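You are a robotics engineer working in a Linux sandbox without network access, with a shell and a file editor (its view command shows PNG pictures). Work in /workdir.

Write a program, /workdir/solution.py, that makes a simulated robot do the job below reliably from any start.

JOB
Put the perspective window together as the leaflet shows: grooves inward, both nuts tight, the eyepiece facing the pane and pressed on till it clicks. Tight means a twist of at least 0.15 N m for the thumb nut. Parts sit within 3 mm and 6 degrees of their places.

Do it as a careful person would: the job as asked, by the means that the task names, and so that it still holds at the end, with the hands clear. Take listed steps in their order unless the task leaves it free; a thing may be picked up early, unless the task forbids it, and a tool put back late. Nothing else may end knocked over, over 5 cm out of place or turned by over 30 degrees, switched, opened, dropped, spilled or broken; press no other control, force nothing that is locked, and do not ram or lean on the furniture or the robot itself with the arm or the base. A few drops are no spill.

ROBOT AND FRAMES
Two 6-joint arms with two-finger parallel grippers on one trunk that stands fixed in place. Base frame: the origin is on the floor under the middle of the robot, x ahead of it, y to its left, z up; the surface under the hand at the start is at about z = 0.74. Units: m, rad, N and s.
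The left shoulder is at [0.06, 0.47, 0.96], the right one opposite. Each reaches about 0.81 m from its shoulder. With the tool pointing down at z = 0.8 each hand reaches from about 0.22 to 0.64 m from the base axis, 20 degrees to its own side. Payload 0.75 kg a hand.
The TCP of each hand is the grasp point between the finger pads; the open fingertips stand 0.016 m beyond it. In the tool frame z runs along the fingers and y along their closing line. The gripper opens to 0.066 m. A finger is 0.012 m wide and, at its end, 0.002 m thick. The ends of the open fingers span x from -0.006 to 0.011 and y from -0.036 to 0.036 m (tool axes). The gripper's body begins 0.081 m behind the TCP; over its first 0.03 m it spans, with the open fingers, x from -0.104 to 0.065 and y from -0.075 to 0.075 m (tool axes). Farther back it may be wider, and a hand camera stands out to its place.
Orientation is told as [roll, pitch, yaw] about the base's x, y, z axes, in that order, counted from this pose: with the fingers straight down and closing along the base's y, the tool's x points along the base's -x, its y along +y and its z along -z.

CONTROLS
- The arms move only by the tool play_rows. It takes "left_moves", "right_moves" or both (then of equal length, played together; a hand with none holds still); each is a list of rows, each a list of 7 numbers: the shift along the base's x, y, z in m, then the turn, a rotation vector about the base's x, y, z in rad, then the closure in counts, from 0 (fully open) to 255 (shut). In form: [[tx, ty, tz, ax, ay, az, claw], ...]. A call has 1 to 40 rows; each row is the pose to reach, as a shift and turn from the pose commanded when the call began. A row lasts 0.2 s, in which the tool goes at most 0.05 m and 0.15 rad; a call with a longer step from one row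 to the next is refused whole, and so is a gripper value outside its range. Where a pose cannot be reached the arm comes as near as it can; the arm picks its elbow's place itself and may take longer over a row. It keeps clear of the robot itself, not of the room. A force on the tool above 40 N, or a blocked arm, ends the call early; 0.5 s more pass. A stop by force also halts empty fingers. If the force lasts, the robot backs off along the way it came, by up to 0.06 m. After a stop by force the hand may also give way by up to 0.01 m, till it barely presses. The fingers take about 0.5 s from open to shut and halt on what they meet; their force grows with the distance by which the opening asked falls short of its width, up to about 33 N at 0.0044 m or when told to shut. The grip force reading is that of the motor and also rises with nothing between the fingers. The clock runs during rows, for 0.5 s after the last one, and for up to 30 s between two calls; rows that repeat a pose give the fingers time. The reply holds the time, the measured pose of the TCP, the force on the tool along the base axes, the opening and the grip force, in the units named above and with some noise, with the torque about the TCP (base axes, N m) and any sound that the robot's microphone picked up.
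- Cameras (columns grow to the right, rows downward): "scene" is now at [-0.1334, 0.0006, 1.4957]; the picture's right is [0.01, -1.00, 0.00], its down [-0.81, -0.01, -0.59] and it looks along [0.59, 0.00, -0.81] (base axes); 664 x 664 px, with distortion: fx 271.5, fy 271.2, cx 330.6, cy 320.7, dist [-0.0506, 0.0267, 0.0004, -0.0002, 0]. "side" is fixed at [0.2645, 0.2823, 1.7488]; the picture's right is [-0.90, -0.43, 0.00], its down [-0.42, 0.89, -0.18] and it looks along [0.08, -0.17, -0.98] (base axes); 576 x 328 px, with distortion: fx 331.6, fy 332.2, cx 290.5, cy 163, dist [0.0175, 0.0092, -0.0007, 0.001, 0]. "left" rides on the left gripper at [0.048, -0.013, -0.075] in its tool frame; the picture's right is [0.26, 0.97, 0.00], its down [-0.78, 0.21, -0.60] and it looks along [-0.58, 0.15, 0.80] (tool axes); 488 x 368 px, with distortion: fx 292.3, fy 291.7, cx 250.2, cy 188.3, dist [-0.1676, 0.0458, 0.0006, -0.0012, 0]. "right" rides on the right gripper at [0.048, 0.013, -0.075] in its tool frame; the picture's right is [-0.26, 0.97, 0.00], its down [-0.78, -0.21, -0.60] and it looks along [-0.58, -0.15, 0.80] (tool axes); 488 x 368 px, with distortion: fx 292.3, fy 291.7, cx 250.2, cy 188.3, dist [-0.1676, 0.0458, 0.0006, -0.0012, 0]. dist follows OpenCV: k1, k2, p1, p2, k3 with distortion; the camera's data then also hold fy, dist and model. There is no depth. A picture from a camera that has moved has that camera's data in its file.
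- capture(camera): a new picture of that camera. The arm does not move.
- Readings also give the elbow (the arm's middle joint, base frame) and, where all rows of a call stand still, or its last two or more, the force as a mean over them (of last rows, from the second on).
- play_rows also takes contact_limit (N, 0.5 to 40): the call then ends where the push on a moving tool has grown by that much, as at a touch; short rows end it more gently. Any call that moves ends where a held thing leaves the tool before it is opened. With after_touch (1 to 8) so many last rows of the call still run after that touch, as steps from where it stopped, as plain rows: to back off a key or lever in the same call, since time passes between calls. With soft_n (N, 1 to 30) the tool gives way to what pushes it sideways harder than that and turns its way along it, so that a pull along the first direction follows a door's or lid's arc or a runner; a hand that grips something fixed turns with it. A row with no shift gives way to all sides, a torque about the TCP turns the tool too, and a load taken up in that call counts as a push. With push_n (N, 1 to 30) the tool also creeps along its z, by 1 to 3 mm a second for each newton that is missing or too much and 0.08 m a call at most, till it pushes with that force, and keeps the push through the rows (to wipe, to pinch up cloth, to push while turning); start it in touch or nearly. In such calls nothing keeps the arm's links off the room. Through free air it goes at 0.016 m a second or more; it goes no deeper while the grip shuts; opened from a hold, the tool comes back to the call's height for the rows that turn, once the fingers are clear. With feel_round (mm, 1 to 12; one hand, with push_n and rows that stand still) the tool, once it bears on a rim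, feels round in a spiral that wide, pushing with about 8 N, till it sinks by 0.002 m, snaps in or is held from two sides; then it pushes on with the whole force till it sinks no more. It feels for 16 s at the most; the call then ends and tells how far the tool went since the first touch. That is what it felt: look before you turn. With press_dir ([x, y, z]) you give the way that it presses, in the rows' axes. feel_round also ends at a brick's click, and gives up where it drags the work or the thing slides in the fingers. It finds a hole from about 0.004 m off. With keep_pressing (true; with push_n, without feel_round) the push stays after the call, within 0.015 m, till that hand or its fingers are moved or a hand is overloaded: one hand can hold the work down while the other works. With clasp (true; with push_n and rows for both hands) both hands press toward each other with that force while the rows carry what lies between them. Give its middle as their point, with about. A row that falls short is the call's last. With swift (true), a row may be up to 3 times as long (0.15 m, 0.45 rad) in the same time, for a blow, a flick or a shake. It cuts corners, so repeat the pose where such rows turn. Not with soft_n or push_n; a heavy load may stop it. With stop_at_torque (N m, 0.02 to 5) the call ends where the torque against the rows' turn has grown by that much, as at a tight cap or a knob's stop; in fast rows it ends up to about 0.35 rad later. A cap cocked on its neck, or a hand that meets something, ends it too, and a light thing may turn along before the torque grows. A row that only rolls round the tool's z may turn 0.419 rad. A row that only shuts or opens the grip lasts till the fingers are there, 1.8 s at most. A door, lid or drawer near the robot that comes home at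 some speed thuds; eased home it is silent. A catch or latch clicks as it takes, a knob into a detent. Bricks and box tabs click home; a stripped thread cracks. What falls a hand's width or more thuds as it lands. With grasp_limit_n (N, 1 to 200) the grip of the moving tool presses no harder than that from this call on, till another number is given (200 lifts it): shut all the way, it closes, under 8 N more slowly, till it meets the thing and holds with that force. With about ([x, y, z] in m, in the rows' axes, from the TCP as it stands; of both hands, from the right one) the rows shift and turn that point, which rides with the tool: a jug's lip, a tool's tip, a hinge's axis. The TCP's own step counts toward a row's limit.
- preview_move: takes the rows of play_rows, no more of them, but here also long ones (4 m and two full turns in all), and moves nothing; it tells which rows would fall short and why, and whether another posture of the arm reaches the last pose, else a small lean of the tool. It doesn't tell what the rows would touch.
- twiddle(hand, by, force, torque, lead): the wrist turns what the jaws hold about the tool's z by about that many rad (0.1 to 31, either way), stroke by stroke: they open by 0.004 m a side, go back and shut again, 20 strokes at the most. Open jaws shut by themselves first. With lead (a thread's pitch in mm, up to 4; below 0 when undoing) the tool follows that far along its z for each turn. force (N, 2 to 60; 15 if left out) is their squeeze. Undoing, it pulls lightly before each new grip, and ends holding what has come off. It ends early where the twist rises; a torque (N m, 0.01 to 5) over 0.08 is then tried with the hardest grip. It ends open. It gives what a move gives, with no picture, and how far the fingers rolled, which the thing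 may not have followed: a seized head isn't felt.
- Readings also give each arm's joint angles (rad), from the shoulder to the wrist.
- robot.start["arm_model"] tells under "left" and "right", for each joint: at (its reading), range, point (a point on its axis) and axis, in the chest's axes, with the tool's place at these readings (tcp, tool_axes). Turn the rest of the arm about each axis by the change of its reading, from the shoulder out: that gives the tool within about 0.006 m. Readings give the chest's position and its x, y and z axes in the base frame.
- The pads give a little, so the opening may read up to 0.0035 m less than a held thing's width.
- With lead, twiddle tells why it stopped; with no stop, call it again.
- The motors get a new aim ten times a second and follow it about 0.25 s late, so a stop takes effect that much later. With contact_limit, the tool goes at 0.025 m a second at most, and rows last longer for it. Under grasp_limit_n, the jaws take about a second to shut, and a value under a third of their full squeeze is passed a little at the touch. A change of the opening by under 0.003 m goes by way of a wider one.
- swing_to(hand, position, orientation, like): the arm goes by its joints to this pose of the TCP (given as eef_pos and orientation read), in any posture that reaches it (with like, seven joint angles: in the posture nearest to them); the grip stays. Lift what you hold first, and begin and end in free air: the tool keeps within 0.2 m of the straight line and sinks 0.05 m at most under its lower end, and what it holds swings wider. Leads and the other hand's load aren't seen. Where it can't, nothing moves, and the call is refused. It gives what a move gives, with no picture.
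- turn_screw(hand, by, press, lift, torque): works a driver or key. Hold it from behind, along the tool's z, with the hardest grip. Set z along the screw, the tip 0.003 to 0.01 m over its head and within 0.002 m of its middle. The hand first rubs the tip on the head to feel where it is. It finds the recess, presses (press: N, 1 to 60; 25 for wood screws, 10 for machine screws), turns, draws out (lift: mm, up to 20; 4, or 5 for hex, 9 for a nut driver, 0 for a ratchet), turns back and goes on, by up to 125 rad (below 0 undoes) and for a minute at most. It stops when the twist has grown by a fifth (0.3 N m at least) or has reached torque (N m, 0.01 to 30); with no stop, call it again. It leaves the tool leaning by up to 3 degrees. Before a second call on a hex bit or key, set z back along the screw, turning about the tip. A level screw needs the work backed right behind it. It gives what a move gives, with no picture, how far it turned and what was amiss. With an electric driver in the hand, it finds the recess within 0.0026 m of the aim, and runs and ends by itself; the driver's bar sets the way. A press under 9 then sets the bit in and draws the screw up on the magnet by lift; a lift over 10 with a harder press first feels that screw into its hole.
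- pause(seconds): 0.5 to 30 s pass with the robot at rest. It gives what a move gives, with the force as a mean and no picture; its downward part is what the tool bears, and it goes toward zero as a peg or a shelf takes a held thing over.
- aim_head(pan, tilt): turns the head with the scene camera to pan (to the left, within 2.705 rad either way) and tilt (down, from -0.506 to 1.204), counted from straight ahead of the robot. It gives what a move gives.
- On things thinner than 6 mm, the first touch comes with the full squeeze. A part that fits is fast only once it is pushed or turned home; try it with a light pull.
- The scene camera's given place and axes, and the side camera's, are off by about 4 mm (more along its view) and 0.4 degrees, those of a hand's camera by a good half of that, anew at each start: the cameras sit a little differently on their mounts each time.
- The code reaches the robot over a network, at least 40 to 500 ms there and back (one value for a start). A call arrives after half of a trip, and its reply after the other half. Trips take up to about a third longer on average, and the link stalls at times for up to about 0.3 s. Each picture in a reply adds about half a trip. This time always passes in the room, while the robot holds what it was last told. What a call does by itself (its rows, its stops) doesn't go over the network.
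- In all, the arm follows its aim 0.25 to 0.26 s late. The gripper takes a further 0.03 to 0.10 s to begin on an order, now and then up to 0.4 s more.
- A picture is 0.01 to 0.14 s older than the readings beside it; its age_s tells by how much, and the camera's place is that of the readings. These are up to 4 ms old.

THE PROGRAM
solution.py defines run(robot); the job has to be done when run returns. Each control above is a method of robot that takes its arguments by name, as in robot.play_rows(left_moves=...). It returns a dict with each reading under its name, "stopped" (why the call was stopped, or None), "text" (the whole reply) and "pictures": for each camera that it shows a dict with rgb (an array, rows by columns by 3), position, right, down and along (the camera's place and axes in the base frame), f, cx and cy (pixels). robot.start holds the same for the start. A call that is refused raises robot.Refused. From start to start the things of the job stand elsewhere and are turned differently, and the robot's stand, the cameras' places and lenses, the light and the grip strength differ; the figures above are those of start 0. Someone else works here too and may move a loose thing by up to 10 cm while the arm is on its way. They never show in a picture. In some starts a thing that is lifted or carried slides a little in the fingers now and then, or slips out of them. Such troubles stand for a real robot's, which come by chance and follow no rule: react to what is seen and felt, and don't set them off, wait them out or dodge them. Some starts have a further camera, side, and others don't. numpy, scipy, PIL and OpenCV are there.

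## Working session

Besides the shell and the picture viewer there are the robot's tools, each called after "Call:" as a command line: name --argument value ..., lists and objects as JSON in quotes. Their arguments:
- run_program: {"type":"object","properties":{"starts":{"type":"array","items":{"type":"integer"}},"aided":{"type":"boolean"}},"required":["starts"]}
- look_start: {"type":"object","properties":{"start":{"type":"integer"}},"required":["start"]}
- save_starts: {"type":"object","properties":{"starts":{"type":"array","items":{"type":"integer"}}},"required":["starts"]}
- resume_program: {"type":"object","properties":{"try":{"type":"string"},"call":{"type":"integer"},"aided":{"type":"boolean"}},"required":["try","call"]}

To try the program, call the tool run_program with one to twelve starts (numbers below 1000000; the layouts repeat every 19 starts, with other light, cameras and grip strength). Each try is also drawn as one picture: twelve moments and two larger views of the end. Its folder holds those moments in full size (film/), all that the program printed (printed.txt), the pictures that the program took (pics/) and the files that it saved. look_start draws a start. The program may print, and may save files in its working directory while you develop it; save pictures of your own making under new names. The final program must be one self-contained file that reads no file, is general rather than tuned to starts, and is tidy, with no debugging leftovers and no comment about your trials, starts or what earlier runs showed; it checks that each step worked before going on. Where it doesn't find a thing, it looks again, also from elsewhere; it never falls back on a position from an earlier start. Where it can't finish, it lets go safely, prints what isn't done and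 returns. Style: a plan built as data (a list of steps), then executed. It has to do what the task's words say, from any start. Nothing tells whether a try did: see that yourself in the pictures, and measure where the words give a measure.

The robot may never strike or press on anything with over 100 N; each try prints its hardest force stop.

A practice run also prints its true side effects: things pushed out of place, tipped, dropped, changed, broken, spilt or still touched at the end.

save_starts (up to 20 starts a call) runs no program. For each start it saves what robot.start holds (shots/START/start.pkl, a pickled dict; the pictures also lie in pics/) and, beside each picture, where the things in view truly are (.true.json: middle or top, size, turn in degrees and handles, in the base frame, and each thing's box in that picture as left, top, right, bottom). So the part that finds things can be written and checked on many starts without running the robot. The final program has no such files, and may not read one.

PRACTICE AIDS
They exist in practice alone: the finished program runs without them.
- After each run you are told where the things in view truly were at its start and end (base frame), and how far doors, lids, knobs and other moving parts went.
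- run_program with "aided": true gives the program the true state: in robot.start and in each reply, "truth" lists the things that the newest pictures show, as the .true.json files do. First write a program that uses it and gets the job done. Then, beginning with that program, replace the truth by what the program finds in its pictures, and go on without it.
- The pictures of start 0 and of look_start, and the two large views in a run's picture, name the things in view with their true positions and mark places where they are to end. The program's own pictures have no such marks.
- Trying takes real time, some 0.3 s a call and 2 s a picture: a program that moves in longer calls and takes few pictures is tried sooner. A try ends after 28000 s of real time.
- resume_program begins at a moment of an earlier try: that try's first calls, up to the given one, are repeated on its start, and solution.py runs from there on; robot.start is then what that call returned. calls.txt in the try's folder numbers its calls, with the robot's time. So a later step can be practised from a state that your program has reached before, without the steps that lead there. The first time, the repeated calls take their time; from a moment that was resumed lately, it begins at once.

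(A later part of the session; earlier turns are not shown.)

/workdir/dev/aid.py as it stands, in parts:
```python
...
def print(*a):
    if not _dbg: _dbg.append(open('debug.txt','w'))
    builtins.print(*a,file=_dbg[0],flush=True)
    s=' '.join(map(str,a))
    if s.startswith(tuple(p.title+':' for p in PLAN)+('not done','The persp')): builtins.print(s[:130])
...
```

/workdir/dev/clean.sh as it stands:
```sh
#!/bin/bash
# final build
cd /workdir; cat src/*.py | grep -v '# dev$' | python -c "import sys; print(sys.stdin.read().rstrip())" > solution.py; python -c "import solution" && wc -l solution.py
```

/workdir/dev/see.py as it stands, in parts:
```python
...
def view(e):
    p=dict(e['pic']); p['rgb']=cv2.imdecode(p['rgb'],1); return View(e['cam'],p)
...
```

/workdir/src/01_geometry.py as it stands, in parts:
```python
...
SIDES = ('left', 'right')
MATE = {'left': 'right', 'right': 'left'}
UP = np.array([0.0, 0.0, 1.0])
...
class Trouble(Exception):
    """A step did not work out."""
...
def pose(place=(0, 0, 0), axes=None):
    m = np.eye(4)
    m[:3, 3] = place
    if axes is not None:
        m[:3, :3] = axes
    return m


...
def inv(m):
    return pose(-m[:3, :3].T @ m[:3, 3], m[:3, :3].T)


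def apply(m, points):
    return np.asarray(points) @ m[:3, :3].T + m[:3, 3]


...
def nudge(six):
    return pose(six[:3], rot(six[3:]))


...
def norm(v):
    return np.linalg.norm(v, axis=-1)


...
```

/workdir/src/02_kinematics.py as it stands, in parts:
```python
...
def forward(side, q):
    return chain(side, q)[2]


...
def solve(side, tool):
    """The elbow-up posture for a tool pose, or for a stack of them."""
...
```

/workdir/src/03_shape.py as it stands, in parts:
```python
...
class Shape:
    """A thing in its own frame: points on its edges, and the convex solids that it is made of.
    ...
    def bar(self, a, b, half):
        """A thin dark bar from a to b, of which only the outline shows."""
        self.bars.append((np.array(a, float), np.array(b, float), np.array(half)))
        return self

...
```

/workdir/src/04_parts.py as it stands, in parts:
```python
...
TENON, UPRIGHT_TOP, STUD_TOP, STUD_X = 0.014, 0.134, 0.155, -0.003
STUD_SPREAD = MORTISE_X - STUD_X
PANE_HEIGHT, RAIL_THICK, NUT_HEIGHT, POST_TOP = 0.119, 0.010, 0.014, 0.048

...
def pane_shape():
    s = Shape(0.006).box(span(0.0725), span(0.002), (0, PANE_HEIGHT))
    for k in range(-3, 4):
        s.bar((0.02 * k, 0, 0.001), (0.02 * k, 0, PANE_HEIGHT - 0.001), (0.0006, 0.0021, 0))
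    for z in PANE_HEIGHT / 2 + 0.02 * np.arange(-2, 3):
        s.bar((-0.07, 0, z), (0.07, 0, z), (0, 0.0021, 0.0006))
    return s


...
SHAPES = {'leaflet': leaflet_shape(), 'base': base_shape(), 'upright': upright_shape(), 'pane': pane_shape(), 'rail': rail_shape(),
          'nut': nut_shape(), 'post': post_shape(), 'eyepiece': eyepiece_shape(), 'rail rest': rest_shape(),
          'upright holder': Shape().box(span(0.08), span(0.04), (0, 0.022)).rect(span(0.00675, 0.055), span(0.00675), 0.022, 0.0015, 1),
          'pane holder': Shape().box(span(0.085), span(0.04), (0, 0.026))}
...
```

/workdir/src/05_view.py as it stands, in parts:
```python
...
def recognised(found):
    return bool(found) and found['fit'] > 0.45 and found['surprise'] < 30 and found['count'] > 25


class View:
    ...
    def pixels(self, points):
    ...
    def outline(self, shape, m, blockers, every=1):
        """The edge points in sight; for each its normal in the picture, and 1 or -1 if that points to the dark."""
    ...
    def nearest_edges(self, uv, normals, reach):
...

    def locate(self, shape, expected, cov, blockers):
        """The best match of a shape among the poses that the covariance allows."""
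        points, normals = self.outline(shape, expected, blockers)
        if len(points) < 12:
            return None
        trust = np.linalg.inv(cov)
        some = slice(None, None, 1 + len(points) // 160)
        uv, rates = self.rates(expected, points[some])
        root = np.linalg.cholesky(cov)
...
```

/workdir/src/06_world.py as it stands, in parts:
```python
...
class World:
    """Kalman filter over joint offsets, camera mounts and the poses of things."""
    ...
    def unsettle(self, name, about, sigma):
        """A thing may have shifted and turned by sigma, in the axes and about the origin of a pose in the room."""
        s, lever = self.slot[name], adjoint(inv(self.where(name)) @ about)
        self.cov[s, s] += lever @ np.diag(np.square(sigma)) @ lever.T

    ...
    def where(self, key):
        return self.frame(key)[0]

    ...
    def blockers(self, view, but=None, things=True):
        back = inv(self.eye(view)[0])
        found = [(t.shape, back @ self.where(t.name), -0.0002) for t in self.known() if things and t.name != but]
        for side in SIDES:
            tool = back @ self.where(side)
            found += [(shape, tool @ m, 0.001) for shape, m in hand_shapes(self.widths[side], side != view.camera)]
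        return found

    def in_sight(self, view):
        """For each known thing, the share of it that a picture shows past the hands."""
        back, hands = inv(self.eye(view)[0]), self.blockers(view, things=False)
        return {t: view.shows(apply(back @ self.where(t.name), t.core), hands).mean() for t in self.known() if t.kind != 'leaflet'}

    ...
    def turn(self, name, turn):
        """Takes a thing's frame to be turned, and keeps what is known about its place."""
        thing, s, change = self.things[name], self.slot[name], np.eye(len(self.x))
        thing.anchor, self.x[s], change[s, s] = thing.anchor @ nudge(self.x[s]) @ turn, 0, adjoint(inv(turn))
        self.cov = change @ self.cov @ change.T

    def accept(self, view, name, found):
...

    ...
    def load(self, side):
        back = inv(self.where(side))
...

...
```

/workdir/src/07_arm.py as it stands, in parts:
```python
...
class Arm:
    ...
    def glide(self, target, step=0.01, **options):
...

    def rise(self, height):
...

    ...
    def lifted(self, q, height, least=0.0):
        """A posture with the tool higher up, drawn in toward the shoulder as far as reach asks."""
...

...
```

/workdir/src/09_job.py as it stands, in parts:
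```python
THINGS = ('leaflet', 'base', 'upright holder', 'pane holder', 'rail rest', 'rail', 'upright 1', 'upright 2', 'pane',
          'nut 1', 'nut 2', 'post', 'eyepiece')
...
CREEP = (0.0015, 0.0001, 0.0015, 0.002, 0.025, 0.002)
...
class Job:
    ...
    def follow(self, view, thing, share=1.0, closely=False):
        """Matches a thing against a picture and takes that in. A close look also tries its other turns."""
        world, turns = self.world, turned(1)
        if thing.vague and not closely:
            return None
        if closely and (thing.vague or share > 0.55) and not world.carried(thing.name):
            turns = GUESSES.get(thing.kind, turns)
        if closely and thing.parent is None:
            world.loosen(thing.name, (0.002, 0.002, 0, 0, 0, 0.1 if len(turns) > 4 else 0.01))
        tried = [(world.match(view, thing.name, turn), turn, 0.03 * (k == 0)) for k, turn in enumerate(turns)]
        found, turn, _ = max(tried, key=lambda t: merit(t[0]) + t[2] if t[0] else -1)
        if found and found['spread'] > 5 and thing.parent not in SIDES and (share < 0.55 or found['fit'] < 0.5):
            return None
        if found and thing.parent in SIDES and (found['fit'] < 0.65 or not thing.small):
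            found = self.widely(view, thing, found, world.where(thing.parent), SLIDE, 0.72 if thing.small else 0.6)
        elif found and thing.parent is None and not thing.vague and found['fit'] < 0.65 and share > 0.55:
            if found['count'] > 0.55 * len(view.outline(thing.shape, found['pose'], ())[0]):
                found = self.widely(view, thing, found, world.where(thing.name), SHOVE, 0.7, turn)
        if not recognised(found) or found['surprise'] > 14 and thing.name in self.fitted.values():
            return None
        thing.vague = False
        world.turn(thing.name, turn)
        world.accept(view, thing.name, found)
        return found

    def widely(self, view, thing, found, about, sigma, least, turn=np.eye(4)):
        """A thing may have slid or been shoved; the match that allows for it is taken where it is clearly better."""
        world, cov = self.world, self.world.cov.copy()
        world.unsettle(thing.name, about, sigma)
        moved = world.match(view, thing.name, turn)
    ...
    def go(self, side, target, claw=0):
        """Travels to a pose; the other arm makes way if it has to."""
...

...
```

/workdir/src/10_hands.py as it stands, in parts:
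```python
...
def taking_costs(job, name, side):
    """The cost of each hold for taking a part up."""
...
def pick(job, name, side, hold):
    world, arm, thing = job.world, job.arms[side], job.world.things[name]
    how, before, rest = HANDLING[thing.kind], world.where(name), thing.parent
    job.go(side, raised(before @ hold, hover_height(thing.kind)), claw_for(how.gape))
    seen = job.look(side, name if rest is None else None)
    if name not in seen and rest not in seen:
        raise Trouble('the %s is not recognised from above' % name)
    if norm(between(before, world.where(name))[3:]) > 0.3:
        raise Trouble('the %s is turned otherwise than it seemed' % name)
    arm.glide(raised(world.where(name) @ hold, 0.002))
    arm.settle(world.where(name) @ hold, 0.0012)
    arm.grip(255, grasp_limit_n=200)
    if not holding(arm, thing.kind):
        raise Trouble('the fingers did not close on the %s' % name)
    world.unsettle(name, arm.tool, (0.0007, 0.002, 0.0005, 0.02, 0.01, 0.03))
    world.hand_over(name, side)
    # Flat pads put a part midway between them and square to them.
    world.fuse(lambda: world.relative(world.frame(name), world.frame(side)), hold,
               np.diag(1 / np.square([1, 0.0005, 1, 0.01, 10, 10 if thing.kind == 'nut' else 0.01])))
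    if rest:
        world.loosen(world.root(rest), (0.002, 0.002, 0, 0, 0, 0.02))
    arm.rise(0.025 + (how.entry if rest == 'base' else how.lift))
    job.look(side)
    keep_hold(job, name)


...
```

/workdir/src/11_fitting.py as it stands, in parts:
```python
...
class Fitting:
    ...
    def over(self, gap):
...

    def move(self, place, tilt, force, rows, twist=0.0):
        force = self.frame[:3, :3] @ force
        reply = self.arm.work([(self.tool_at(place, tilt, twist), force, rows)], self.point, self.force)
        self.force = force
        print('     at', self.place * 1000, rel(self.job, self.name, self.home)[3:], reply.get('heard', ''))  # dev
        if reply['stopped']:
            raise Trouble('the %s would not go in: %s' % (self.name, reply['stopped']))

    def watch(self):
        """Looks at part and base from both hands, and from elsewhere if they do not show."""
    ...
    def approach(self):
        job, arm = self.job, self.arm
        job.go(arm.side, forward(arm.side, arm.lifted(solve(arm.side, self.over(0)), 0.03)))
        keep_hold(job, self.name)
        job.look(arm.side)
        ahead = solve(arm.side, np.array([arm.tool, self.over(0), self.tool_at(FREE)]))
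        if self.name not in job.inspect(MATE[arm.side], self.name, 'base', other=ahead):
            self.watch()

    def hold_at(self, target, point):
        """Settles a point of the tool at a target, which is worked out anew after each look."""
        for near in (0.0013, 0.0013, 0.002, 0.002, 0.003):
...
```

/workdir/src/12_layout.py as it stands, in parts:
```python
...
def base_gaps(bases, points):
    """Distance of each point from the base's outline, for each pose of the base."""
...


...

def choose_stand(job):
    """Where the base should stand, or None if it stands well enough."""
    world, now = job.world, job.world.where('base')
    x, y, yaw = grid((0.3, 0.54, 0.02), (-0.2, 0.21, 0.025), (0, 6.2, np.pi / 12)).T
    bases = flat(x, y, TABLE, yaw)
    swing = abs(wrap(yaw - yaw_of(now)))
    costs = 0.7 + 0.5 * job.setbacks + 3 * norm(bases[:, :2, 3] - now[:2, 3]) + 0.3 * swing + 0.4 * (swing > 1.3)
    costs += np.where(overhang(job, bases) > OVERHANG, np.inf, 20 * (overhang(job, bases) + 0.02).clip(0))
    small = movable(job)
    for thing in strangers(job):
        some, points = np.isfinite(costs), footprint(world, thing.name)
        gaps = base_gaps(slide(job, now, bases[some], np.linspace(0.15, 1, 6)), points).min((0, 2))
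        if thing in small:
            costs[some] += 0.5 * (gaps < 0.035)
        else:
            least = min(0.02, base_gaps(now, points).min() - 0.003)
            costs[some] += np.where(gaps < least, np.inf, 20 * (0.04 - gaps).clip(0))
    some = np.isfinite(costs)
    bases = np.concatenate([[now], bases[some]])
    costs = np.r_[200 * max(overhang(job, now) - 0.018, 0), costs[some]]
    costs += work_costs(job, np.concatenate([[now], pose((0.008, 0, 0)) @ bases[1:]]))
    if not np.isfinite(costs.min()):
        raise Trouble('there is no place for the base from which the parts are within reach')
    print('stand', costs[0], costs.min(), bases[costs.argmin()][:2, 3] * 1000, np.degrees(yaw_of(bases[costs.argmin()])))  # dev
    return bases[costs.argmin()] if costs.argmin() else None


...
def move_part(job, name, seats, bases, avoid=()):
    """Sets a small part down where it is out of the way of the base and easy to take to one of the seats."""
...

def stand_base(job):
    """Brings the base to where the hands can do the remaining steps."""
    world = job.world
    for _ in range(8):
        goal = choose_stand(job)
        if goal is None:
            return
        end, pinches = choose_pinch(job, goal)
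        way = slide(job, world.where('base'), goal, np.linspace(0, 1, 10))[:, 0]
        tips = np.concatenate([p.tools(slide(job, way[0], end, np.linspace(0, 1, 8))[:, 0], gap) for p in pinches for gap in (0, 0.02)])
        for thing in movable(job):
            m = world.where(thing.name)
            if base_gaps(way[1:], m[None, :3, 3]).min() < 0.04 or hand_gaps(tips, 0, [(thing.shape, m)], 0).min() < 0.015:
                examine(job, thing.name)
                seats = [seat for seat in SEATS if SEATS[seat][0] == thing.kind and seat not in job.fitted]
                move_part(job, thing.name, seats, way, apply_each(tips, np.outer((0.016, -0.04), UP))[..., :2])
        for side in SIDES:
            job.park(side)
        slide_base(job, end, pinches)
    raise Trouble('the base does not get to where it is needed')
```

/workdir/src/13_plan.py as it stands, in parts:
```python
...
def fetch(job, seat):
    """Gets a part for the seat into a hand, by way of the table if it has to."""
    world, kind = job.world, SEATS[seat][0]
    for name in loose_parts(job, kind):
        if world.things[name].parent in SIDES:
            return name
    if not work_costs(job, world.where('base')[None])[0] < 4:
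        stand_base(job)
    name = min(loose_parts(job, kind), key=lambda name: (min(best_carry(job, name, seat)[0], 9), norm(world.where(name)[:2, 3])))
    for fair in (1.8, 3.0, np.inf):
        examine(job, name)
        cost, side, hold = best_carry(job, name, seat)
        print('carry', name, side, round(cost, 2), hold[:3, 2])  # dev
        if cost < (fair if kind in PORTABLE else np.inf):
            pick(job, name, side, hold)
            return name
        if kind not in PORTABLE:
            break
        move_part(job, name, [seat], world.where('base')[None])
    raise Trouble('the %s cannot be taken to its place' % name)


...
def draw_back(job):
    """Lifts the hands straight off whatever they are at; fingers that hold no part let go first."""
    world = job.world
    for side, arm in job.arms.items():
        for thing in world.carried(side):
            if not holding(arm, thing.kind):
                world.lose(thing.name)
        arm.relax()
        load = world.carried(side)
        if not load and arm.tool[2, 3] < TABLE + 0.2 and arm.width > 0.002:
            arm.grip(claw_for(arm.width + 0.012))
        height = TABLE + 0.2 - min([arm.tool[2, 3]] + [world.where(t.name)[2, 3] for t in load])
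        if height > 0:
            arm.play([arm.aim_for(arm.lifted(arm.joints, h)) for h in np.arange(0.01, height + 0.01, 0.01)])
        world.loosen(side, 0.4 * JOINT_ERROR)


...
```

```bash
cd /workdir; nproc; cat > dev/paneslide.py <<'E'
import sys,glob,os,importlib
from dev.see import *
from multiprocessing import Pool
np.set_printoptions(precision=1,suppress=True,linewidth=200)
def build(e):
    s=e['before']; job=Job.__new__(Job); job.world=w=World(THINGS); job.fitted={}
    w.x,w.cov,w.readings,w.widths,w.mounts=s['x'].copy(),s['cov'].copy(),dict(s['rd']),dict(s['wd']),dict(s['mounts'])
    for n,(p,a,f) in s['th'].items(): t=w.things[n]; t.parent,t.anchor,t.found=p,a.copy(),f
    return job
def cases():
    out=[]
    for run in sorted(glob.glob('runs/04[24]_start*')):
        L=pickle.load(open(run+'/log.pkl','rb'))
        for i,e in enumerate(L):
            p=e['before']['th']['pane'][0]
            if p in SIDES and e['cam']==MATE[p] and 'pane' in e['res'] and e['res']['pane']['count']>100:
                out.append((run[5:],i,e)); break
    return out
def one(c):
    run,i,e=c; v=view(e); true=e['res']['pane']; row=[]
    for dz,sw in ((0,0),(.01,0),(.016,0),(.02,0),(.02,.1),(.025,-.05),(.03,0)):
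        job=build(e); w=job.world; t=w.things['pane']; side=t.parent
        tool=w.where(side); m=pose(dz*UP)@tool@nudge((0,0,0,0,sw,0))@inv(tool)@w.where('pane')
        t.anchor=inv(tool)@m@inv(nudge(w.x[w.slot['pane']]))
        w.unsettle('pane',tool,CREEP)
        sh=w.in_sight(v)
        if sh[w.things['base']]>.1: job.follow(v,w.things['base'],sh[w.things['base']])
        f=job.follow(v,t,sh[t])
        row.append('   --    ' if not f else '%4.0f/%.2f'%(1000*norm(apply(f['pose'],(0,0,0))-apply(true['pose'],(0,0,0))),f['fit']))
    return f"{run} {i} {true['fit']:.2f} sh {sh[t]:.2f} | "+' '.join(row)
if __name__=='__main__':
    if not os.path.exists('/tmp/panecases.pkl'): pickle.dump(cases(),open('/tmp/panecases.pkl','wb'))
    with Pool(4) as p: print('\n'.join(p.map(one,pickle.load(open('/tmp/panecases.pkl','rb')))))
E
time OMP_NUM_THREADS=1 python dev/paneslide.py
```

```text
2
042_start122 48 0.83 sh 0.55 |    0/0.83    0/0.83   20/0.81   20/0.81   20/0.81   20/0.81   40/0.77
042_start136 57 0.74 sh 0.74 |    0/0.74    0/0.74   20/0.67   20/0.67   20/0.67   20/0.67   20/0.67
042_start142 53 0.73 sh 0.55 |    0/0.73   20/0.73   20/0.73   20/0.73   20/0.73   20/0.73   40/0.76
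042_start147 36 0.80 sh 0.56 |    0/0.80   20/0.81   20/0.81   20/0.81   20/0.81   20/0.81   40/0.82
042_start152 74 0.76 sh 0.56 |    0/0.76   20/0.78   20/0.78   20/0.78   20/0.78   20/0.78   40/0.78
042_start154 35 0.69 sh 0.75 |    0/0.70    0/0.70   20/0.64   20/0.64   20/0.64   20/0.64   20/0.64
042_start159 30 0.74 sh 0.50 |    0/0.74   20/0.76   20/0.76   20/0.76   20/0.75   20/0.75   40/0.77
042_start162 48 0.81 sh 0.61 |    0/0.81    0/0.81   20/0.78   20/0.78   20/0.78   20/0.78   20/0.78
042_start164 51 0.79 sh 0.55 |    0/0.79   20/0.78   20/0.78   20/0.78   20/0.78   20/0.78   40/0.78
042_start165 67 0.57 sh 0.53 |    0/0.57   20/0.57   20/0.57   20/0.57   20/0.57   20/0.57   20/0.57
042_start168 48 0.87 sh 0.59 |    0/0.86   20/0.87   20/0.87   20/0.87   20/0.87   20/0.87   20/0.87
042_start169 40 0.61 sh 0.55 |    0/0.61    0/0.60   20/0.60   20/0.60   20/0.60   20/0.60   20/0.59
044_start171 47 0.74 sh 0.74 |    0/0.74   20/0.67   20/0.67   20/0.67   20/0.67   20/0.67   20/0.67
044_start172 48 0.74 sh 0.53 |    0/0.74   20/0.73   20/0.73   20/0.73   20/0.73   20/0.73   40/0.74
044_start174 51 0.73 sh 0.72 |    0/0.74    0/0.73   20/0.67   20/0.67   20/0.67   20/0.67   20/0.67
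044_start175 44 0.82 sh 0.55 |    0/0.82    0/0.82   20/0.81   20/0.81   20/0.81   20/0.81   20/0.81
044_start176 36 0.59 sh 0.47 |    0/0.59   20/0.60   20/0.60   20/0.60   20/0.60   20/0.60   40/0.62
044_start177 32 0.60 sh 0.55 |    0/0.60   20/0.62   20/0.61   20/0.61   20/0.61   20/0.61   40/0.66
044_start182 41 0.86 sh 0.65 |    0/0.86    0/0.86   20/0.82   20/0.82   20/0.82   20/0.82   20/0.82
044_start184 43 0.54 sh 0.56 |    0/0.54    1/0.54   20/0.52   20/0.52   20/0.52   20/0.52   20/0.52
044_start185 42 0.68 sh 0.54 |    0/0.68   20/0.69   20/0.68   20/0.68   20/0.68   20/0.68   40/0.68
044_start186 32 0.78 sh 0.59 |    0/0.78   20/0.76   20/0.76   20/0.76   20/0.76   20/0.76   40/0.75
044_start187 44 0.83 sh 0.54 |    0/0.83    0/0.83   20/0.82   20/0.82   20/0.82   20/0.82   20/0.82
044_start189 41 0.68 sh 0.54 |    0/0.69   20/0.70   20/0.70   20/0.70   20/0.69   20/0.69   40/0.71
real	1m16.802s
user	2m10.496s
sys	0m13.451s
```

```bash
cd /workdir; sed -n 1,126p src/03_shape.py | grep -n "def \|bars" ; grep -n "def bar" -A12 src/03_shape.py; grep -n "def edges" -A22 src/03_shape.py; cat > dev/panerows.py <<'E'
from dev.paneslide import *
def allcases():
    out=[]
    for run in sorted(glob.glob('runs/04[24]_start*')):
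        L=pickle.load(open(run+'/log.pkl','rb'))
        for i,e in enumerate(L):
            p=e['before']['th']['pane'][0]
            if p in SIDES and 'pane' in e['res'] and recognised(e['res']['pane']):
                out.append((run[5:],i,e))
    return out
ROW=Shape(0.003)
for k in range(-3,4): ROW.bar((0.02*k,0,0.003),(0.02*k,0,0.017),(0.0006,0.0021,0))
def rows(job,v,m):
    bl=job.world.blockers(v,'pane'); out=[]
    for r in range(-2,8):
        mm=m@pose(0.02*r*UP); P,N=v.outline(ROW,mm,bl)
        if len(P)<1: out.append((0,0)); continue
        off,st=v.nearest_edges(v.pixels(apply(mm,P)),N,1.5)
        out.append((len(P),np.mean(st*(abs(off)<0.9))))
    return out
if __name__=='__main__':
    if not os.path.exists('/tmp/paneall.pkl'): pickle.dump(allcases(),open('/tmp/paneall.pkl','wb'))
    C=pickle.load(open('/tmp/paneall.pkl','rb')); print(len(C)); last=None
    for run,i,e in C:
        job=build(e); v=view(e); f=e['res']['pane']; side=job.world.things['pane'].parent
        if e['cam']!=MATE[side] or run==last: continue
        last=run
        print(run[-3:],i,e['cam'][0],'%.2f'%f['fit'],' '.join('%2d/%.1f'%r if r[0] else '   -  ' for r in rows(job,v,f['pose'])))
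E
time OMP_NUM_THREADS=1 python dev/panerows.py
```

```text
9:    def __init__(self, step=0.003):
11:        self.solids, self.rods, self.bars, self.boxes = [], [], [], []
13:    def mark(self, points, tangents, darker=0.0):
17:    def line(self, a, b, step=None, darker=0.0):
22:    def loop(self, corners, step=None, dark=0):
28:    def rect(self, x, y, z, step=None, dark=0):
31:    def block(self, x, y, z):
37:    def box(self, x, y, z, step=None):
44:    def ring(self, centre, radius, axis=2, count=20, dark=0):
48:    def bar(self, a, b, half):
50:        self.bars.append((np.array(a, float), np.array(b, float), np.array(half)))
54:    def spokes(axis, count):
58:    def rod(self, foot, radius, length, axis=2, count=20, rims=(0, 1)):
68:    def hull(self, corners):
73:    def edges(self, eye):
74:        """All edge points, with the outlines of rods and bars as seen from eye. A grid seen edge-on has none."""
76:        if self.bars and abs(eye[1]) < 0.33 * norm(eye - self.marks[:, :3].mean(0)):
86:        for a, b, half in self.bars:
92:    def hides(self, points, eye, grow=-0.0002):
101:    def distance(self, points):
107:    def core(self, count):
115:    def skin(self, step=0.012):
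123:def span(half, middle=0.0):
48:    def bar(self, a, b, half):
49-        """A thin dark bar from a to b, of which only the outline shows."""
50-        self.bars.append((np.array(a, float), np.array(b, float), np.array(half)))
51-        return self
52-
53-    @staticmethod
54-    def spokes(axis, count):
55-        angle = (np.arange(count) + 0.5) * 2 * np.pi / count
56-        return np.roll(np.c_[np.cos(angle), np.sin(angle), 0 * angle], axis + 1, 1)
57-
58-    def rod(self, foot, radius, length, axis=2, count=20, rims=(0, 1)):
59-        foot, along = np.array(foot, float), np.eye(3)[axis]
60-        for end in rims:
73:    def edges(self, eye):
74-        """All edge points, with the outlines of rods and bars as seen from eye. A grid seen edge-on has none."""
75-        seen = Shape(0.0015)
76-        if self.bars and abs(eye[1]) < 0.33 * norm(eye - self.marks[:, :3].mean(0)):
77-            return seen.marks
78-        for foot, along, radius, length in self.rods:
79-            out = eye - foot - along * ((eye - foot) @ along)
80-            far = norm(out)
81-            if far > 1.5 * radius:
82-                across = np.cross(along, out / far) * np.sqrt(1 - (radius / far) ** 2)
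83-                for sign in (1, -1):
84-                    start = foot + radius * (out * radius / far ** 2 + sign * across)
85-                    seen.line(start, start + along * length)
86-        for a, b, half in self.bars:
87-            across = np.cross(b - a, eye - a)
88-            for side in (across / norm(across), -across / norm(across)):
89-                seen.line(a + np.sign(side) * half, b + np.sign(side) * half, 0.0035, -side)
90-        return np.vstack([self.marks, seen.marks])
91-
92-    def hides(self, points, eye, grow=-0.0002):
93-        hidden = np.zeros(len(points), bool)
94-        for planes, limits in self.solids:
95-            rate = (eye - points) @ planes.T
171
122 48 l 0.83 56/0.0 56/0.0 56/0.9 56/0.9 56/0.9 56/0.9 44/1.0 24/0.9  7/0.0    -  
136 57 l 0.74 56/0.1 56/0.0 56/0.9 56/1.0 56/0.9 54/1.0 38/1.0 25/1.0 28/0.0 32/0.0
142 53 l 0.73 56/0.0 56/0.0 56/0.9 56/1.0 56/1.0 52/1.0 32/1.0    -      -      -  
147 36 l 0.80 56/0.0 56/0.0 56/0.9 56/0.9 56/1.0 56/1.0 45/1.0 23/1.0    -      -  
152 74 l 0.76 56/0.0 56/0.0 56/0.9 56/0.9 56/0.9 56/1.0 39/1.0  7/1.0    -      -  
154 35 l 0.69 54/0.0 56/0.0 56/0.9 56/1.0 56/0.9 56/1.0 40/1.0 26/1.0 28/0.1 32/0.0
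159 30 l 0.74 56/0.0 56/0.0 56/1.0 56/1.0 56/1.0 52/1.0 13/1.0    -      -      -  
162 48 l 0.81 56/0.0 56/0.0 56/1.0 56/0.9 56/1.0 56/1.0 43/1.0 17/1.0 12/0.1    -  
164 51 l 0.79 56/0.0 56/0.0 56/1.0 56/1.0 56/0.9 56/1.0 44/1.0 16/1.0  2/0.0    -  
165 67 l 0.57 56/0.0 56/0.1 56/0.8 56/0.9 56/0.7 55/0.8 28/0.7  9/0.6    -      -  
168 48 l 0.87 56/0.0 56/0.0 56/1.0 56/1.0 56/1.0 56/1.0 41/1.0 10/1.0    -      -  
169 40 l 0.61 56/0.1 56/0.0 56/0.9 56/0.9 56/0.7 55/0.9 30/0.8 10/0.8    -      -  
171 47 l 0.74 56/0.1 56/0.0 56/1.0 56/1.0 56/1.0 56/1.0 38/1.0 25/1.0 29/0.0 32/0.0
172 48 l 0.74 56/0.0 56/0.0 56/1.0 56/1.0 56/1.0 56/1.0 45/1.0 18/0.8  5/0.0    -  
174 51 l 0.73 56/0.1 56/0.0 56/0.9 56/1.0 56/1.0 54/1.0 36/1.0 24/0.9 28/0.0 32/0.1
175 44 l 0.82 56/0.0 56/0.0 56/1.0 56/1.0 56/1.0 56/1.0 45/1.0 17/1.0  7/0.0    -  
176 36 l 0.59 54/0.0 56/0.0 56/0.8 56/0.8 56/0.9 56/0.8 33/0.9    -      -      -  
177 32 l 0.60 56/0.0 56/0.0 56/0.9 56/0.7 56/0.8 56/0.9 35/0.9 14/0.9    -      -  
182 41 l 0.86 56/0.0 56/0.0 56/1.0 56/1.0 56/1.0 56/1.0 46/1.0 16/1.0  6/0.0    -  
184 43 l 0.54 54/0.0 56/0.0 56/0.8 56/0.9 56/0.6 55/0.8 28/0.7 14/0.5    -      -  
185 42 l 0.68 56/0.0 56/0.0 56/0.9 56/0.9 56/0.9 56/0.9 43/1.0 17/1.0  3/0.0    -  
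186 32 l 0.78 56/0.0 56/0.0 56/1.0 56/1.0 56/1.0 55/1.0 41/1.0 17/1.0  7/0.0    -  
187 44 l 0.83 56/0.0 56/0.1 56/0.9 56/0.9 56/1.0 56/1.0 41/1.0 11/1.0    -      -  
189 41 l 0.68 56/0.1 56/0.0 56/0.8 56/0.8 56/1.0 54/1.0 33/1.0 12/0.9    -      -  /workdir/solution.py:274: RuntimeWarning: Mean of empty slice.
  if self.bars and abs(eye[1]) < 0.33 * norm(eye - self.marks[:, :3].mean(0)):
numpy/_core/_methods.py:136: RuntimeWarning: invalid value encountered in divide
  ret = um.true_divide(

real	0m29.981s
user	0m28.555s
sys	0m1.272s
```

```bash
cd /workdir; cat dev/ed.py; grep -n "def grid" -A4 src/01_geometry.py; grep -n "def pose" -A10 src/01_geometry.py; cat > dev/panesup.py <<'E'
from dev.paneslide import *
def support(v,sh,m,bl):
    P,N=v.outline(sh,m,bl)
    if len(P)<1: return 0
    off,st=v.nearest_edges(v.pixels(apply(m,P)),N,1.5)
    return np.sum(st*(abs(off)<0.9)-0.4)
C=pickle.load(open('/tmp/paneall.pkl','rb'))
import time; t0=time.time(); R=[]
for run,i,e in C:
    job=build(e); v=view(e); f=e['res']['pane']; side=job.world.things['pane'].parent; bl=job.world.blockers(v,'pane')
    S=[support(v,SHAPES['pane'],f['pose']@pose((.02*a,0,.02*b)),bl) for a,b in ((0,0),(0,1),(0,-1),(0,2),(0,-2),(1,0),(-1,0))]
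    R.append((min(S[0]-np.array(S[1:])),run[-3:],i,e['cam']==MATE[side],f['fit'],f['count'],S[0],S[0]-np.array(S[1:])))
print(time.time()-t0)
for r in sorted(R,key=lambda r:r[0])[:40]: print('%.0f'%r[0],r[1],r[2],r[3],'%.2f'%r[4],r[5],'%.0f'%r[6],r[7].round())
print(np.percentile([r[0] for r in R],(0,5,25,50,75,100)))
E
OMP_NUM_THREADS=1 python dev/panesup.py
```

```text
def sub(f,a,b):
    import glob
    f=glob.glob('/workdir/src/'+f+'*')[0] if f[:2].isdigit() else f
    s=open(f).read(); assert s.count(a)==1,(f,a,s.count(a)); open(f,'w').write(s.replace(a,b))
def cut(f,a,b,new):
    """replace from the start of a up to (not including) b"""
    import glob
    f=glob.glob('/workdir/src/'+f+'*')[0] if f[:2].isdigit() else f
    s=open(f).read(); assert s.count(a)==1,(f,a,s.count(a)); i=s.index(a); j=s.index(b,i+len(a)) if b else len(s)
    open(f,'w').write(s[:i]+new+s[j:])
122:def grid(*ranges):
123-    return np.stack(np.meshgrid(*(np.arange(*r) for r in ranges)), -1).reshape(-1, len(ranges))
124-
125-
126-def tool_axes(yaw, lean=0.0):
39:def pose(place=(0, 0, 0), axes=None):
40-    m = np.eye(4)
41-    m[:3, 3] = place
42-    if axes is not None:
43-        m[:3, :3] = axes
44-    return m
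45-
46-
47-def spin(axis, angle):
48-    i, j = (axis + 1) % 3, (axis + 2) % 3
49-    m = np.zeros(np.shape(angle) + (3, 3))
44.45447111129761
19 165 67 True 0.57 822 140 [ 19.  70.  55. 150.  84.  89.]
29 171 84 True 0.59 878 164 [ 29.  92.  63. 149. 100. 101.]
29 177 32 True 0.60 839 167 [ 29.  90.  52. 186.  96.  93.]
30 176 36 True 0.59 802 149 [ 30.  71.  58. 141. 115.  80.]
30 184 43 True 0.54 829 113 [ 30.  78.  60. 140.  87.  87.]
38 165 72 True 0.56 836 131 [ 38.  54.  77. 123. 109.  89.]
41 176 47 True 0.57 845 140 [ 41.  71.  68. 136. 103.  73.]
41 189 41 True 0.68 836 237 [ 41.  59.  85. 171. 118.  99.]
41 176 44 True 0.57 812 140 [ 89.  85. 129. 159.  78.  41.]
42 176 49 True 0.58 845 148 [ 42.  69.  71. 125. 107.  71.]
44 174 61 True 0.67 845 225 [ 78.  88. 153. 172.  44.  95.]
45 185 42 True 0.68 897 251 [ 45.  88.  93. 207. 108.  74.]
47 169 40 True 0.61 822 172 [ 47.  77.  86. 154. 102.  96.]
47 171 57 True 0.70 856 259 [ 94.  81. 187. 168.  47.  80.]
47 184 45 True 0.55 855 130 [ 73.  47. 107. 115.  88.  80.]
48 176 59 True 0.57 808 137 [ 74.  92. 119. 155.  76.  48.]
48 184 47 True 0.56 855 135 [ 71.  48. 105. 116.  91.  79.]
49 185 48 True 0.64 940 229 [ 49.  89. 101. 169.  94.  69.]
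50 154 37 True 0.65 893 223 [ 50.  89. 143. 155.  62.  95.]
51 154 43 True 0.62 871 194 [ 61.  76. 131. 153.  51.  81.]
52 159 30 True 0.74 725 243 [ 52.  68. 110. 153.  73.  84.]
52 176 38 True 0.58 845 156 [ 52.  66.  83. 131. 114.  77.]
52 159 32 True 0.72 804 258 [ 52.  87. 107. 177.  62. 102.]
52 176 51 True 0.58 846 154 [ 52.  66.  81. 131. 109.  81.]
52 154 45 True 0.67 853 226 [ 87.  83. 155. 164.  52.  82.]
53 152 74 True 0.76 836 303 [ 53.  81. 119. 204.  98. 107.]
53 159 40 True 0.72 842 267 [ 78.  90. 127. 187.  53. 103.]
53 185 52 True 0.66 921 240 [ 64.  81. 119. 174. 105.  53.]
53 142 53 True 0.73 818 260 [ 53.  84.  99. 196.  77. 108.]
53 159 36 True 0.72 847 268 [ 56.  90. 112. 194.  53.  97.]
53 136 67 True 0.70 836 251 [ 83.  86. 166. 182.  53. 103.]
54 159 38 True 0.72 859 272 [ 62.  94. 121. 180.  54.  99.]
54 176 57 True 0.56 831 136 [ 86.  74. 121. 156.  84.  54.]
55 176 42 True 0.57 857 143 [ 70.  70.  95. 134.  88.  55.]
55 174 59 True 0.64 857 209 [ 64.  70. 141. 156.  55.  94.]
56 142 55 True 0.68 876 242 [ 56.  93. 100. 175.  89. 112.]
56 187 46 True 0.80 907 364 [ 56. 124. 138. 248. 128. 102.]
56 136 59 True 0.70 877 260 [ 66.  85. 159. 186.  56. 111.]
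57 171 80 False 0.70 877 263 [ 57.  89. 146. 200. 110. 101.]
57 184 53 True 0.55 795 121 [ 79.  75. 124. 124.  67.  57.]
[ 19.3  41.5  58.3  71.4  82.2 112.9]
```

```bash
cd /workdir; python - <<'E'
from dev.ed import sub
sub('04',"PANE_HEIGHT, RAIL_THICK, NUT_HEIGHT, POST_TOP = 0.119, 0.010, 0.014, 0.048","PANE_HEIGHT, MESH, RAIL_THICK, NUT_HEIGHT, POST_TOP = 0.119, 0.02, 0.010, 0.014, 0.048")
sub('04',"s.bar((0.02 * k, 0, 0.001), (0.02 * k, 0, PANE_HEIGHT - 0.001)","s.bar((MESH * k, 0, 0.001), (MESH * k, 0, PANE_HEIGHT - 0.001)")
sub('04',"PANE_HEIGHT / 2 + 0.02 * np.arange(-2, 3)","PANE_HEIGHT / 2 + MESH * np.arange(-2, 3)")
sub('05','''    def locate(self, shape, expected, cov, blockers):''','''    def recount(self, shape, m, blockers):
        """A grid also matches where it is off by whole meshes. Gives the shift that accounts for the most lines."""
        def support(shift):
            points, normals = self.outline(shape, m @ shift, blockers)
            if len(points) < 12:
                return 0
            offset, strength = self.nearest_edges(self.pixels(apply(m @ shift, points)), normals, 1.5)
            return np.sum(strength * (abs(offset) < 0.9) - 0.4) - 8 * shift[:3, 3].any()

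        return max((pose((MESH * x, 0, MESH * z)) for x, z in [(0, 0), (0, -1), (0, 1), (0, -2), (0, 2), (-1, 0), (1, 0)]), key=support)

    def locate(self, shape, expected, cov, blockers):''')
sub('09','''        world.accept(view, thing.name, found)
        return found
''','''        world.accept(view, thing.name, found)
        if thing.shape.bars and thing.parent in (*SIDES, 'base') and thing.name not in self.fitted.values():
            shift = view.recount(thing.shape, found['pose'], world.blockers(view, thing.name))
            if shift[:3, 3].any(): print('   RECOUNT', shift[:3, 3] * 1000)  # dev
            world.turn(thing.name, shift)
        return found
''')
sub('11','''    def move(self, place, tilt, force, rows, twist=0.0):''','''    def above(self, height):
        """Like over, but drawn in toward the shoulder as far as reach asks."""
        return forward(self.arm.side, self.arm.lifted(solve(self.arm.side, self.over(0)), height))

    def move(self, place, tilt, force, rows, twist=0.0):''')
sub('11','''        job, arm = self.job, self.arm
        job.go(arm.side, forward(arm.side, arm.lifted(solve(arm.side, self.over(0)), 0.03)))
''','''        """Stops well above the seat and the studs beside it, to see how the part lies in the fingers."""
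        job, arm, studs = self.job, self.arm, (STUD_TOP - UPRIGHT_TOP) * (self.kind == 'pane')
        job.go(arm.side, self.above(0.03 + studs))
''')
sub('11','''other=ahead):
            self.watch()
''','''other=ahead):
            self.watch()
        if studs:
            arm.glide(self.above(0.03))
''')
sub('10',"arm.rise(0.025 + (how.entry","arm.rise(0.035 + (how.entry")
sub('13',"min([arm.tool[2, 3]] + [world.where(t.name)[2, 3] for t in load])","min([arm.tool[2, 3]] + [world.where(t.name)[2, 3] - 0.03 for t in load])")
sub('13','''        move_part(job, name, [seat], world.where('base')[None])
''','''        if job.setbacks and not np.isfinite([taking_costs(job, name, side) for side in SIDES]).any():
            stand_base(job, hemmed_in=[name])
        else:
            move_part(job, name, [seat], world.where('base')[None])
''')
sub('12','''def choose_stand(job):
    """Where the base should stand, or None if it stands well enough."""''','''def choose_stand(job, hemmed_in):
    """Where the base should stand, or None if it stands well enough. It has to make room at parts that it hems in."""''')
sub('12','''    if not np.isfinite(costs.min()):
        raise Trouble('there is no place for the base''','''    for name in hemmed_in:
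        costs += 100 * (0.08 - base_gaps(bases, world.where(name)[None, :3, 3])[:, 0]).clip(0)
    if not np.isfinite(costs.min()):
        raise Trouble('there is no place for the base''')
sub('12',"def stand_base(job):","def stand_base(job, hemmed_in=()):")
sub('12',"goal = choose_stand(job)","goal = choose_stand(job, hemmed_in)")
E
dev/clean.sh; sed -i "s/norm(apply(f\['pose'\],(0,0,0))-apply(true/norm(apply(inv(w.eye(v)[0])@w.where('pane'),(0,0,0))-apply(true/; s/Pool(4)/Pool(2)/" dev/paneslide.py; time OMP_NUM_THREADS=1 python dev/paneslide.py
```

```text
2311 solution.py
042_start122 48 0.83 sh 0.55 |    0/0.83    0/0.83    0/0.81    0/0.81    0/0.81    0/0.81    1/0.77
042_start136 57 0.74 sh 0.74 |    0/0.74    0/0.74    0/0.67    0/0.67    0/0.67    0/0.67    0/0.67
042_start142 53 0.73 sh 0.55 |    0/0.73    0/0.73    0/0.73    0/0.73    0/0.73    0/0.73    0/0.76
042_start147 36 0.80 sh 0.56 |    0/0.80    0/0.81    0/0.81    0/0.81    0/0.81    0/0.81    0/0.82
042_start152 74 0.76 sh 0.56 |    0/0.76    0/0.78    0/0.78    0/0.78    0/0.78    0/0.78    0/0.78
042_start154 35 0.69 sh 0.75 |    0/0.70    0/0.70    0/0.64    0/0.64    0/0.64    0/0.64    0/0.64
042_start159 30 0.74 sh 0.50 |    0/0.74    0/0.76    0/0.76    0/0.76    0/0.75    0/0.75    0/0.77
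042_start162 48 0.81 sh 0.61 |    0/0.81    0/0.81    0/0.78    0/0.78    0/0.78    0/0.78    1/0.78
042_start164 51 0.79 sh 0.55 |    0/0.79    0/0.78    0/0.78    0/0.78    0/0.78    0/0.78    0/0.78
042_start165 67 0.57 sh 0.53 |    0/0.57    1/0.57    1/0.57    1/0.57    1/0.57    1/0.57    2/0.57
042_start168 48 0.87 sh 0.59 |    0/0.86    0/0.87    0/0.87    0/0.87    0/0.87    0/0.87    0/0.87
042_start169 40 0.61 sh 0.55 |    0/0.61    0/0.60    1/0.60    1/0.60    1/0.60    1/0.60    1/0.59
044_start171 47 0.74 sh 0.74 |    0/0.74    0/0.67    0/0.67    0/0.67    0/0.67    0/0.67    0/0.67
044_start172 48 0.74 sh 0.53 |    0/0.74    0/0.73    0/0.73    0/0.73    0/0.73    0/0.73    0/0.74
044_start174 51 0.73 sh 0.72 |    0/0.74    0/0.73    0/0.67    0/0.67    0/0.67    0/0.67    0/0.67
044_start175 44 0.82 sh 0.55 |    0/0.82    0/0.82    0/0.81    0/0.81    0/0.81    0/0.81    0/0.81
044_start176 36 0.59 sh 0.47 |    0/0.59    0/0.60    0/0.60    0/0.60    1/0.60    0/0.60    1/0.62
044_start177 32 0.60 sh 0.55 |    0/0.60    0/0.62    0/0.61    0/0.61    0/0.61    1/0.61    1/0.66
044_start182 41 0.86 sh 0.65 |    0/0.86    0/0.86    0/0.82    0/0.82    0/0.82    0/0.82    0/0.82
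044_start184 43 0.54 sh 0.56 |    0/0.54    1/0.54    1/0.52    1/0.52    1/0.52    1/0.52    2/0.52
044_start185 42 0.68 sh 0.54 |    0/0.68    0/0.69    0/0.68    0/0.68    0/0.68    0/0.68    1/0.68
044_start186 32 0.78 sh 0.59 |    0/0.78    1/0.76    1/0.76    0/0.76    0/0.76    0/0.76    1/0.75
044_start187 44 0.83 sh 0.54 |    0/0.83    0/0.83    0/0.82    0/0.82    0/0.82    0/0.82    0/0.82
044_start189 41 0.68 sh 0.54 |    0/0.69    1/0.70    0/0.70    0/0.70    0/0.69    0/0.69    1/0.71
real	1m30.312s
user	2m46.841s
sys	0m10.829s
```

```bash
cd /workdir; cat > dev/otherslide.py <<'E'
from dev.paneslide import *
def gather():
    seated,held=[],[]
    for run in sorted(glob.glob('runs/04[24]_start*')):
        L=pickle.load(open(run+'/log.pkl','rb')); done=set(); k=0
        for i,e in enumerate(L):
            th=e['before']['th']
            if th['pane'][0]=='base' and k<3 and 'pane' in e['res'] and recognised(e['res']['pane']): seated.append((run[-3:],i,e)); k+=1
            for n in ('upright 1','post','eyepiece'):
                p=th[n][0]
                if p in SIDES and n not in done and e['cam']==MATE[p] and n in e['res'] and e['res'][n]['fit']>.5 and e['cam']!=L[i-1]['cam']:
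                    held.append((n,run[-3:],[L[i-1],e])); done.add(n)
    return seated,held
def seat(c):
    run,i,e=c; job=build(e); v=view(e); f=e['res']['pane']
    return run,i,round(f['fit'],2),v.recount(SHAPES['pane'],f['pose'],job.world.blockers(v,'pane'))[:3,3]*1000
def slid(c):
    n,run,(own,e)=c; v=view(e); true=e['res'][n]; row=[]
    for dz in {'upright 1':(0,.005,.01,.015,.02,.026),'post':(0,.004,.008,.012,.016),'eyepiece':(0,.003,.006,.009)}[n]:
        job=build(e); w=job.world; t=w.things[n]; side=t.parent
        tool=w.where(side); t.anchor=inv(tool)@pose(dz*UP)@w.where(n)@inv(nudge(w.x[w.slot[n]]))
        w.unsettle(n,tool,CREEP); sh=w.in_sight(v)
        if sh[w.things['base']]>.1: job.follow(v,w.things['base'],sh[w.things['base']])
        f=job.follow(v,t,sh[t])
        row.append('   --    ' if not f else '%4.0f/%.2f'%(1000*norm(f['pose'][:3,3]-true['pose'][:3,3]),f['fit']))
    return f"{n:9} {run} {true['fit']:.2f} sh {sh[t]:.2f} | "+' '.join(row)
if __name__=='__main__':
    if not os.path.exists('/tmp/other.pkl'): pickle.dump(gather(),open('/tmp/other.pkl','wb'))
    seated,held=pickle.load(open('/tmp/other.pkl','rb'))
    with Pool(2) as p:
        if len(sys.argv)<2:
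            R=p.map(seat,seated); print(len(R),[r for r in R if r[3].any()])
        print('\n'.join(sorted(p.map(slid,[h for h in held if len(sys.argv)<2 or h[0].startswith(sys.argv[1])]))))
E
time OMP_NUM_THREADS=1 python dev/otherslide.py
```

```text
72 [('152', 129, 0.6, array([-20.,   0.,   0.])), ('165', 106, 0.62, array([20.,  0.,  0.])), ('169', 74, 0.66, array([20.,  0.,  0.])), ('169', 76, 0.66, array([20.,  0.,  0.]))]
eyepiece  122 0.57 sh 0.84 |    1/0.56    1/0.56    1/0.56    --    
eyepiece  136 0.62 sh 0.75 |    1/0.63    2/0.60    3/0.57    4/0.54
eyepiece  142 0.61 sh 0.72 |    1/0.62    0/0.61    1/0.61    8/0.46
eyepiece  147 0.80 sh 0.34 |    0/0.80    0/0.80    0/0.80    1/0.80
eyepiece  152 0.64 sh 0.71 |    3/0.52    5/0.50    6/0.45    --    
eyepiece  154 0.62 sh 0.59 |    1/0.50    2/0.47    4/0.45    5/0.47
eyepiece  159 0.67 sh 0.54 |    1/0.69    1/0.69    0/0.68    0/0.68
eyepiece  162 0.80 sh 0.36 |    0/0.79    1/0.79    1/0.80    1/0.80
eyepiece  164 0.82 sh 0.30 |    1/0.82    1/0.81    1/0.81    2/0.81
eyepiece  165 0.65 sh 0.36 |    1/0.62    0/0.67    1/0.51    2/0.49
eyepiece  168 0.73 sh 0.45 |    0/0.74    0/0.74    1/0.74    1/0.74
eyepiece  169 0.63 sh 0.29 |    0/0.59    0/0.61    0/0.62    0/0.64
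eyepiece  171 0.66 sh 0.54 |    0/0.68    1/0.69    2/0.68    3/0.68
eyepiece  172 0.72 sh 0.36 |    1/0.72    1/0.72    1/0.71    1/0.71
eyepiece  174 0.63 sh 0.57 |    1/0.61    3/0.61    4/0.58    5/0.58
eyepiece  175 0.65 sh 0.56 |    1/0.66    0/0.67    0/0.65    1/0.65
eyepiece  176 0.84 sh 0.17 |    1/0.84    1/0.84    1/0.84    1/0.84
eyepiece  177 0.58 sh 0.91 |    0/0.55    1/0.54    2/0.53    --    
eyepiece  182 0.67 sh 0.50 |    1/0.64    1/0.63    2/0.65    3/0.64
eyepiece  184 0.61 sh 0.40 |    1/0.59    1/0.59    1/0.58    1/0.61
eyepiece  185 0.67 sh 0.31 |    1/0.56    1/0.63    1/0.68    4/0.50
eyepiece  186 0.70 sh 0.47 |    0/0.72    0/0.73    0/0.73    1/0.72
eyepiece  187 0.67 sh 0.42 |    0/0.66    0/0.66    0/0.66    1/0.66
eyepiece  189 0.79 sh 0.30 |    0/0.79    0/0.78    1/0.78    1/0.78
post      122 0.50 sh 0.04 |    0/0.51    2/0.51    --        --        --    
post      136 0.69 sh 0.06 |    0/0.69    1/0.67    2/0.68    3/0.70    5/0.56
post      142 0.67 sh 0.07 |    0/0.67    1/0.71    2/0.72    --        --    
post      147 0.64 sh 0.31 |    1/0.62    3/0.66    5/0.67    7/0.63   16/0.50
post      152 0.52 sh 0.38 |    0/0.51    1/0.56    3/0.58    --        --    
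post      154 0.72 sh 0.01 |    1/0.79    2/0.74    3/0.69    3/0.71    3/0.75
post      159 0.56 sh 0.74 |    1/0.59    3/0.59    4/0.60    --        --    
post      162 0.71 sh 0.16 |    0/0.73    1/0.71    2/0.69    2/0.73    3/0.74
post      164 0.70 sh 0.55 |    1/0.72    1/0.73    3/0.75    --        5/0.76
post      165 0.64 sh 0.29 |    0/0.62    3/0.59    5/0.58    7/0.57    9/0.55
post      168 0.65 sh 0.49 |    1/0.62    2/0.64    4/0.46    --        --    
post      169 0.69 sh 0.39 |    1/0.62    1/0.59    --        6/0.72    7/0.73
post      171 0.60 sh 0.44 |    0/0.61    1/0.63    3/0.67    --        --    
post      172 0.69 sh 0.88 |    0/0.69    0/0.72    0/0.70    --        --    
post      174 0.82 sh 0.06 |    0/0.84    0/0.83    1/0.83    2/0.84    2/0.82
post      175 0.70 sh 0.84 |    0/0.75    2/0.73    3/0.73    3/0.77    4/0.75
post      176 0.57 sh 0.51 |    0/0.58    1/0.49    --        --        --    
post      177 0.72 sh 0.85 |    1/0.69    1/0.71    --        --        --    
post      184 0.64 sh 0.62 |    1/0.64    1/0.63    --        --        --    
post      185 0.69 sh 0.20 |    1/0.65    1/0.64    2/0.65    3/0.69    --    
post      186 0.68 sh 0.12 |    0/0.68    1/0.69    3/0.70    5/0.59    --    
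post      187 0.76 sh 0.39 |    2/0.79    2/0.77    6/0.79    8/0.79   10/0.76
post      189 0.71 sh 0.06 |    0/0.65    1/0.68    3/0.68    5/0.62    --    
upright 1 122 0.75 sh 0.76 |    0/0.72    1/0.71    0/0.74    0/0.75    0/0.75    --    
upright 1 136 0.84 sh 0.62 |    1/0.82    2/0.81    0/0.83    0/0.83    0/0.84    0/0.83
upright 1 142 0.89 sh 0.41 |    0/0.88    2/0.90    0/0.88    1/0.88    2/0.85    3/0.86
upright 1 147 0.74 sh 0.40 |    1/0.74    2/0.74    0/0.74    1/0.75    1/0.75    4/0.69
upright 1 152 0.83 sh 0.62 |    0/0.83    1/0.84    0/0.84    0/0.84    0/0.84    0/0.85
upright 1 154 0.90 sh 0.41 |    1/0.88    3/0.85    1/0.90    1/0.90    3/0.88    4/0.86
upright 1 159 0.77 sh 0.41 |    1/0.75    3/0.71    1/0.77    2/0.77    2/0.77    5/0.75
upright 1 162 0.80 sh 0.56 |    1/0.80    2/0.79    1/0.80    2/0.81    2/0.80    4/0.75
upright 1 164 0.81 sh 0.54 |    0/0.80    1/0.78    0/0.78    0/0.78    0/0.77    1/0.77
upright 1 165 0.62 sh 0.55 |    1/0.62    5/0.63    9/0.55   17/0.55    --        --    
upright 1 168 0.86 sh 0.53 |    0/0.86    0/0.85    1/0.86    1/0.87    1/0.87    2/0.81
upright 1 169 0.79 sh 0.65 |    0/0.79    1/0.77    1/0.79    1/0.81    1/0.81    5/0.73
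upright 1 171 0.84 sh 0.61 |    1/0.84    2/0.82    0/0.84    1/0.85    1/0.85    0/0.85
upright 1 172 0.80 sh 0.55 |    1/0.81    1/0.81    2/0.81    0/0.79    0/0.79    0/0.78
upright 1 174 0.83 sh 0.61 |    0/0.83    1/0.82    0/0.84    1/0.85    1/0.84    1/0.84
upright 1 175 0.71 sh 0.44 |    0/0.71    1/0.71    1/0.71    1/0.71    2/0.70    --    
upright 1 176 0.87 sh 0.47 |    1/0.83    4/0.82    1/0.88    3/0.82    4/0.83    6/0.83
upright 1 177 0.79 sh 0.47 |    1/0.78    4/0.80    8/0.79    2/0.80    2/0.80    3/0.80
upright 1 182 0.71 sh 0.95 |    0/0.70    0/0.70    0/0.70    0/0.68    1/0.67    5/0.61
upright 1 184 0.86 sh 0.41 |    1/0.86    2/0.81    1/0.85    1/0.85    3/0.84    4/0.82
upright 1 185 0.79 sh 0.56 |    1/0.79    0/0.78    0/0.77    0/0.78    0/0.77    0/0.77
upright 1 186 0.75 sh 0.46 |    1/0.74    2/0.71    0/0.76    1/0.75    1/0.75    2/0.72
upright 1 187 0.83 sh 0.42 |    1/0.82    1/0.82    1/0.82    1/0.82    1/0.82    2/0.82
upright 1 189 0.88 sh 0.35 |    1/0.83    2/0.81    1/0.87    2/0.86    3/0.87    4/0.86
real	1m59.575s
user	3m36.034s
sys	0m8.405s
```

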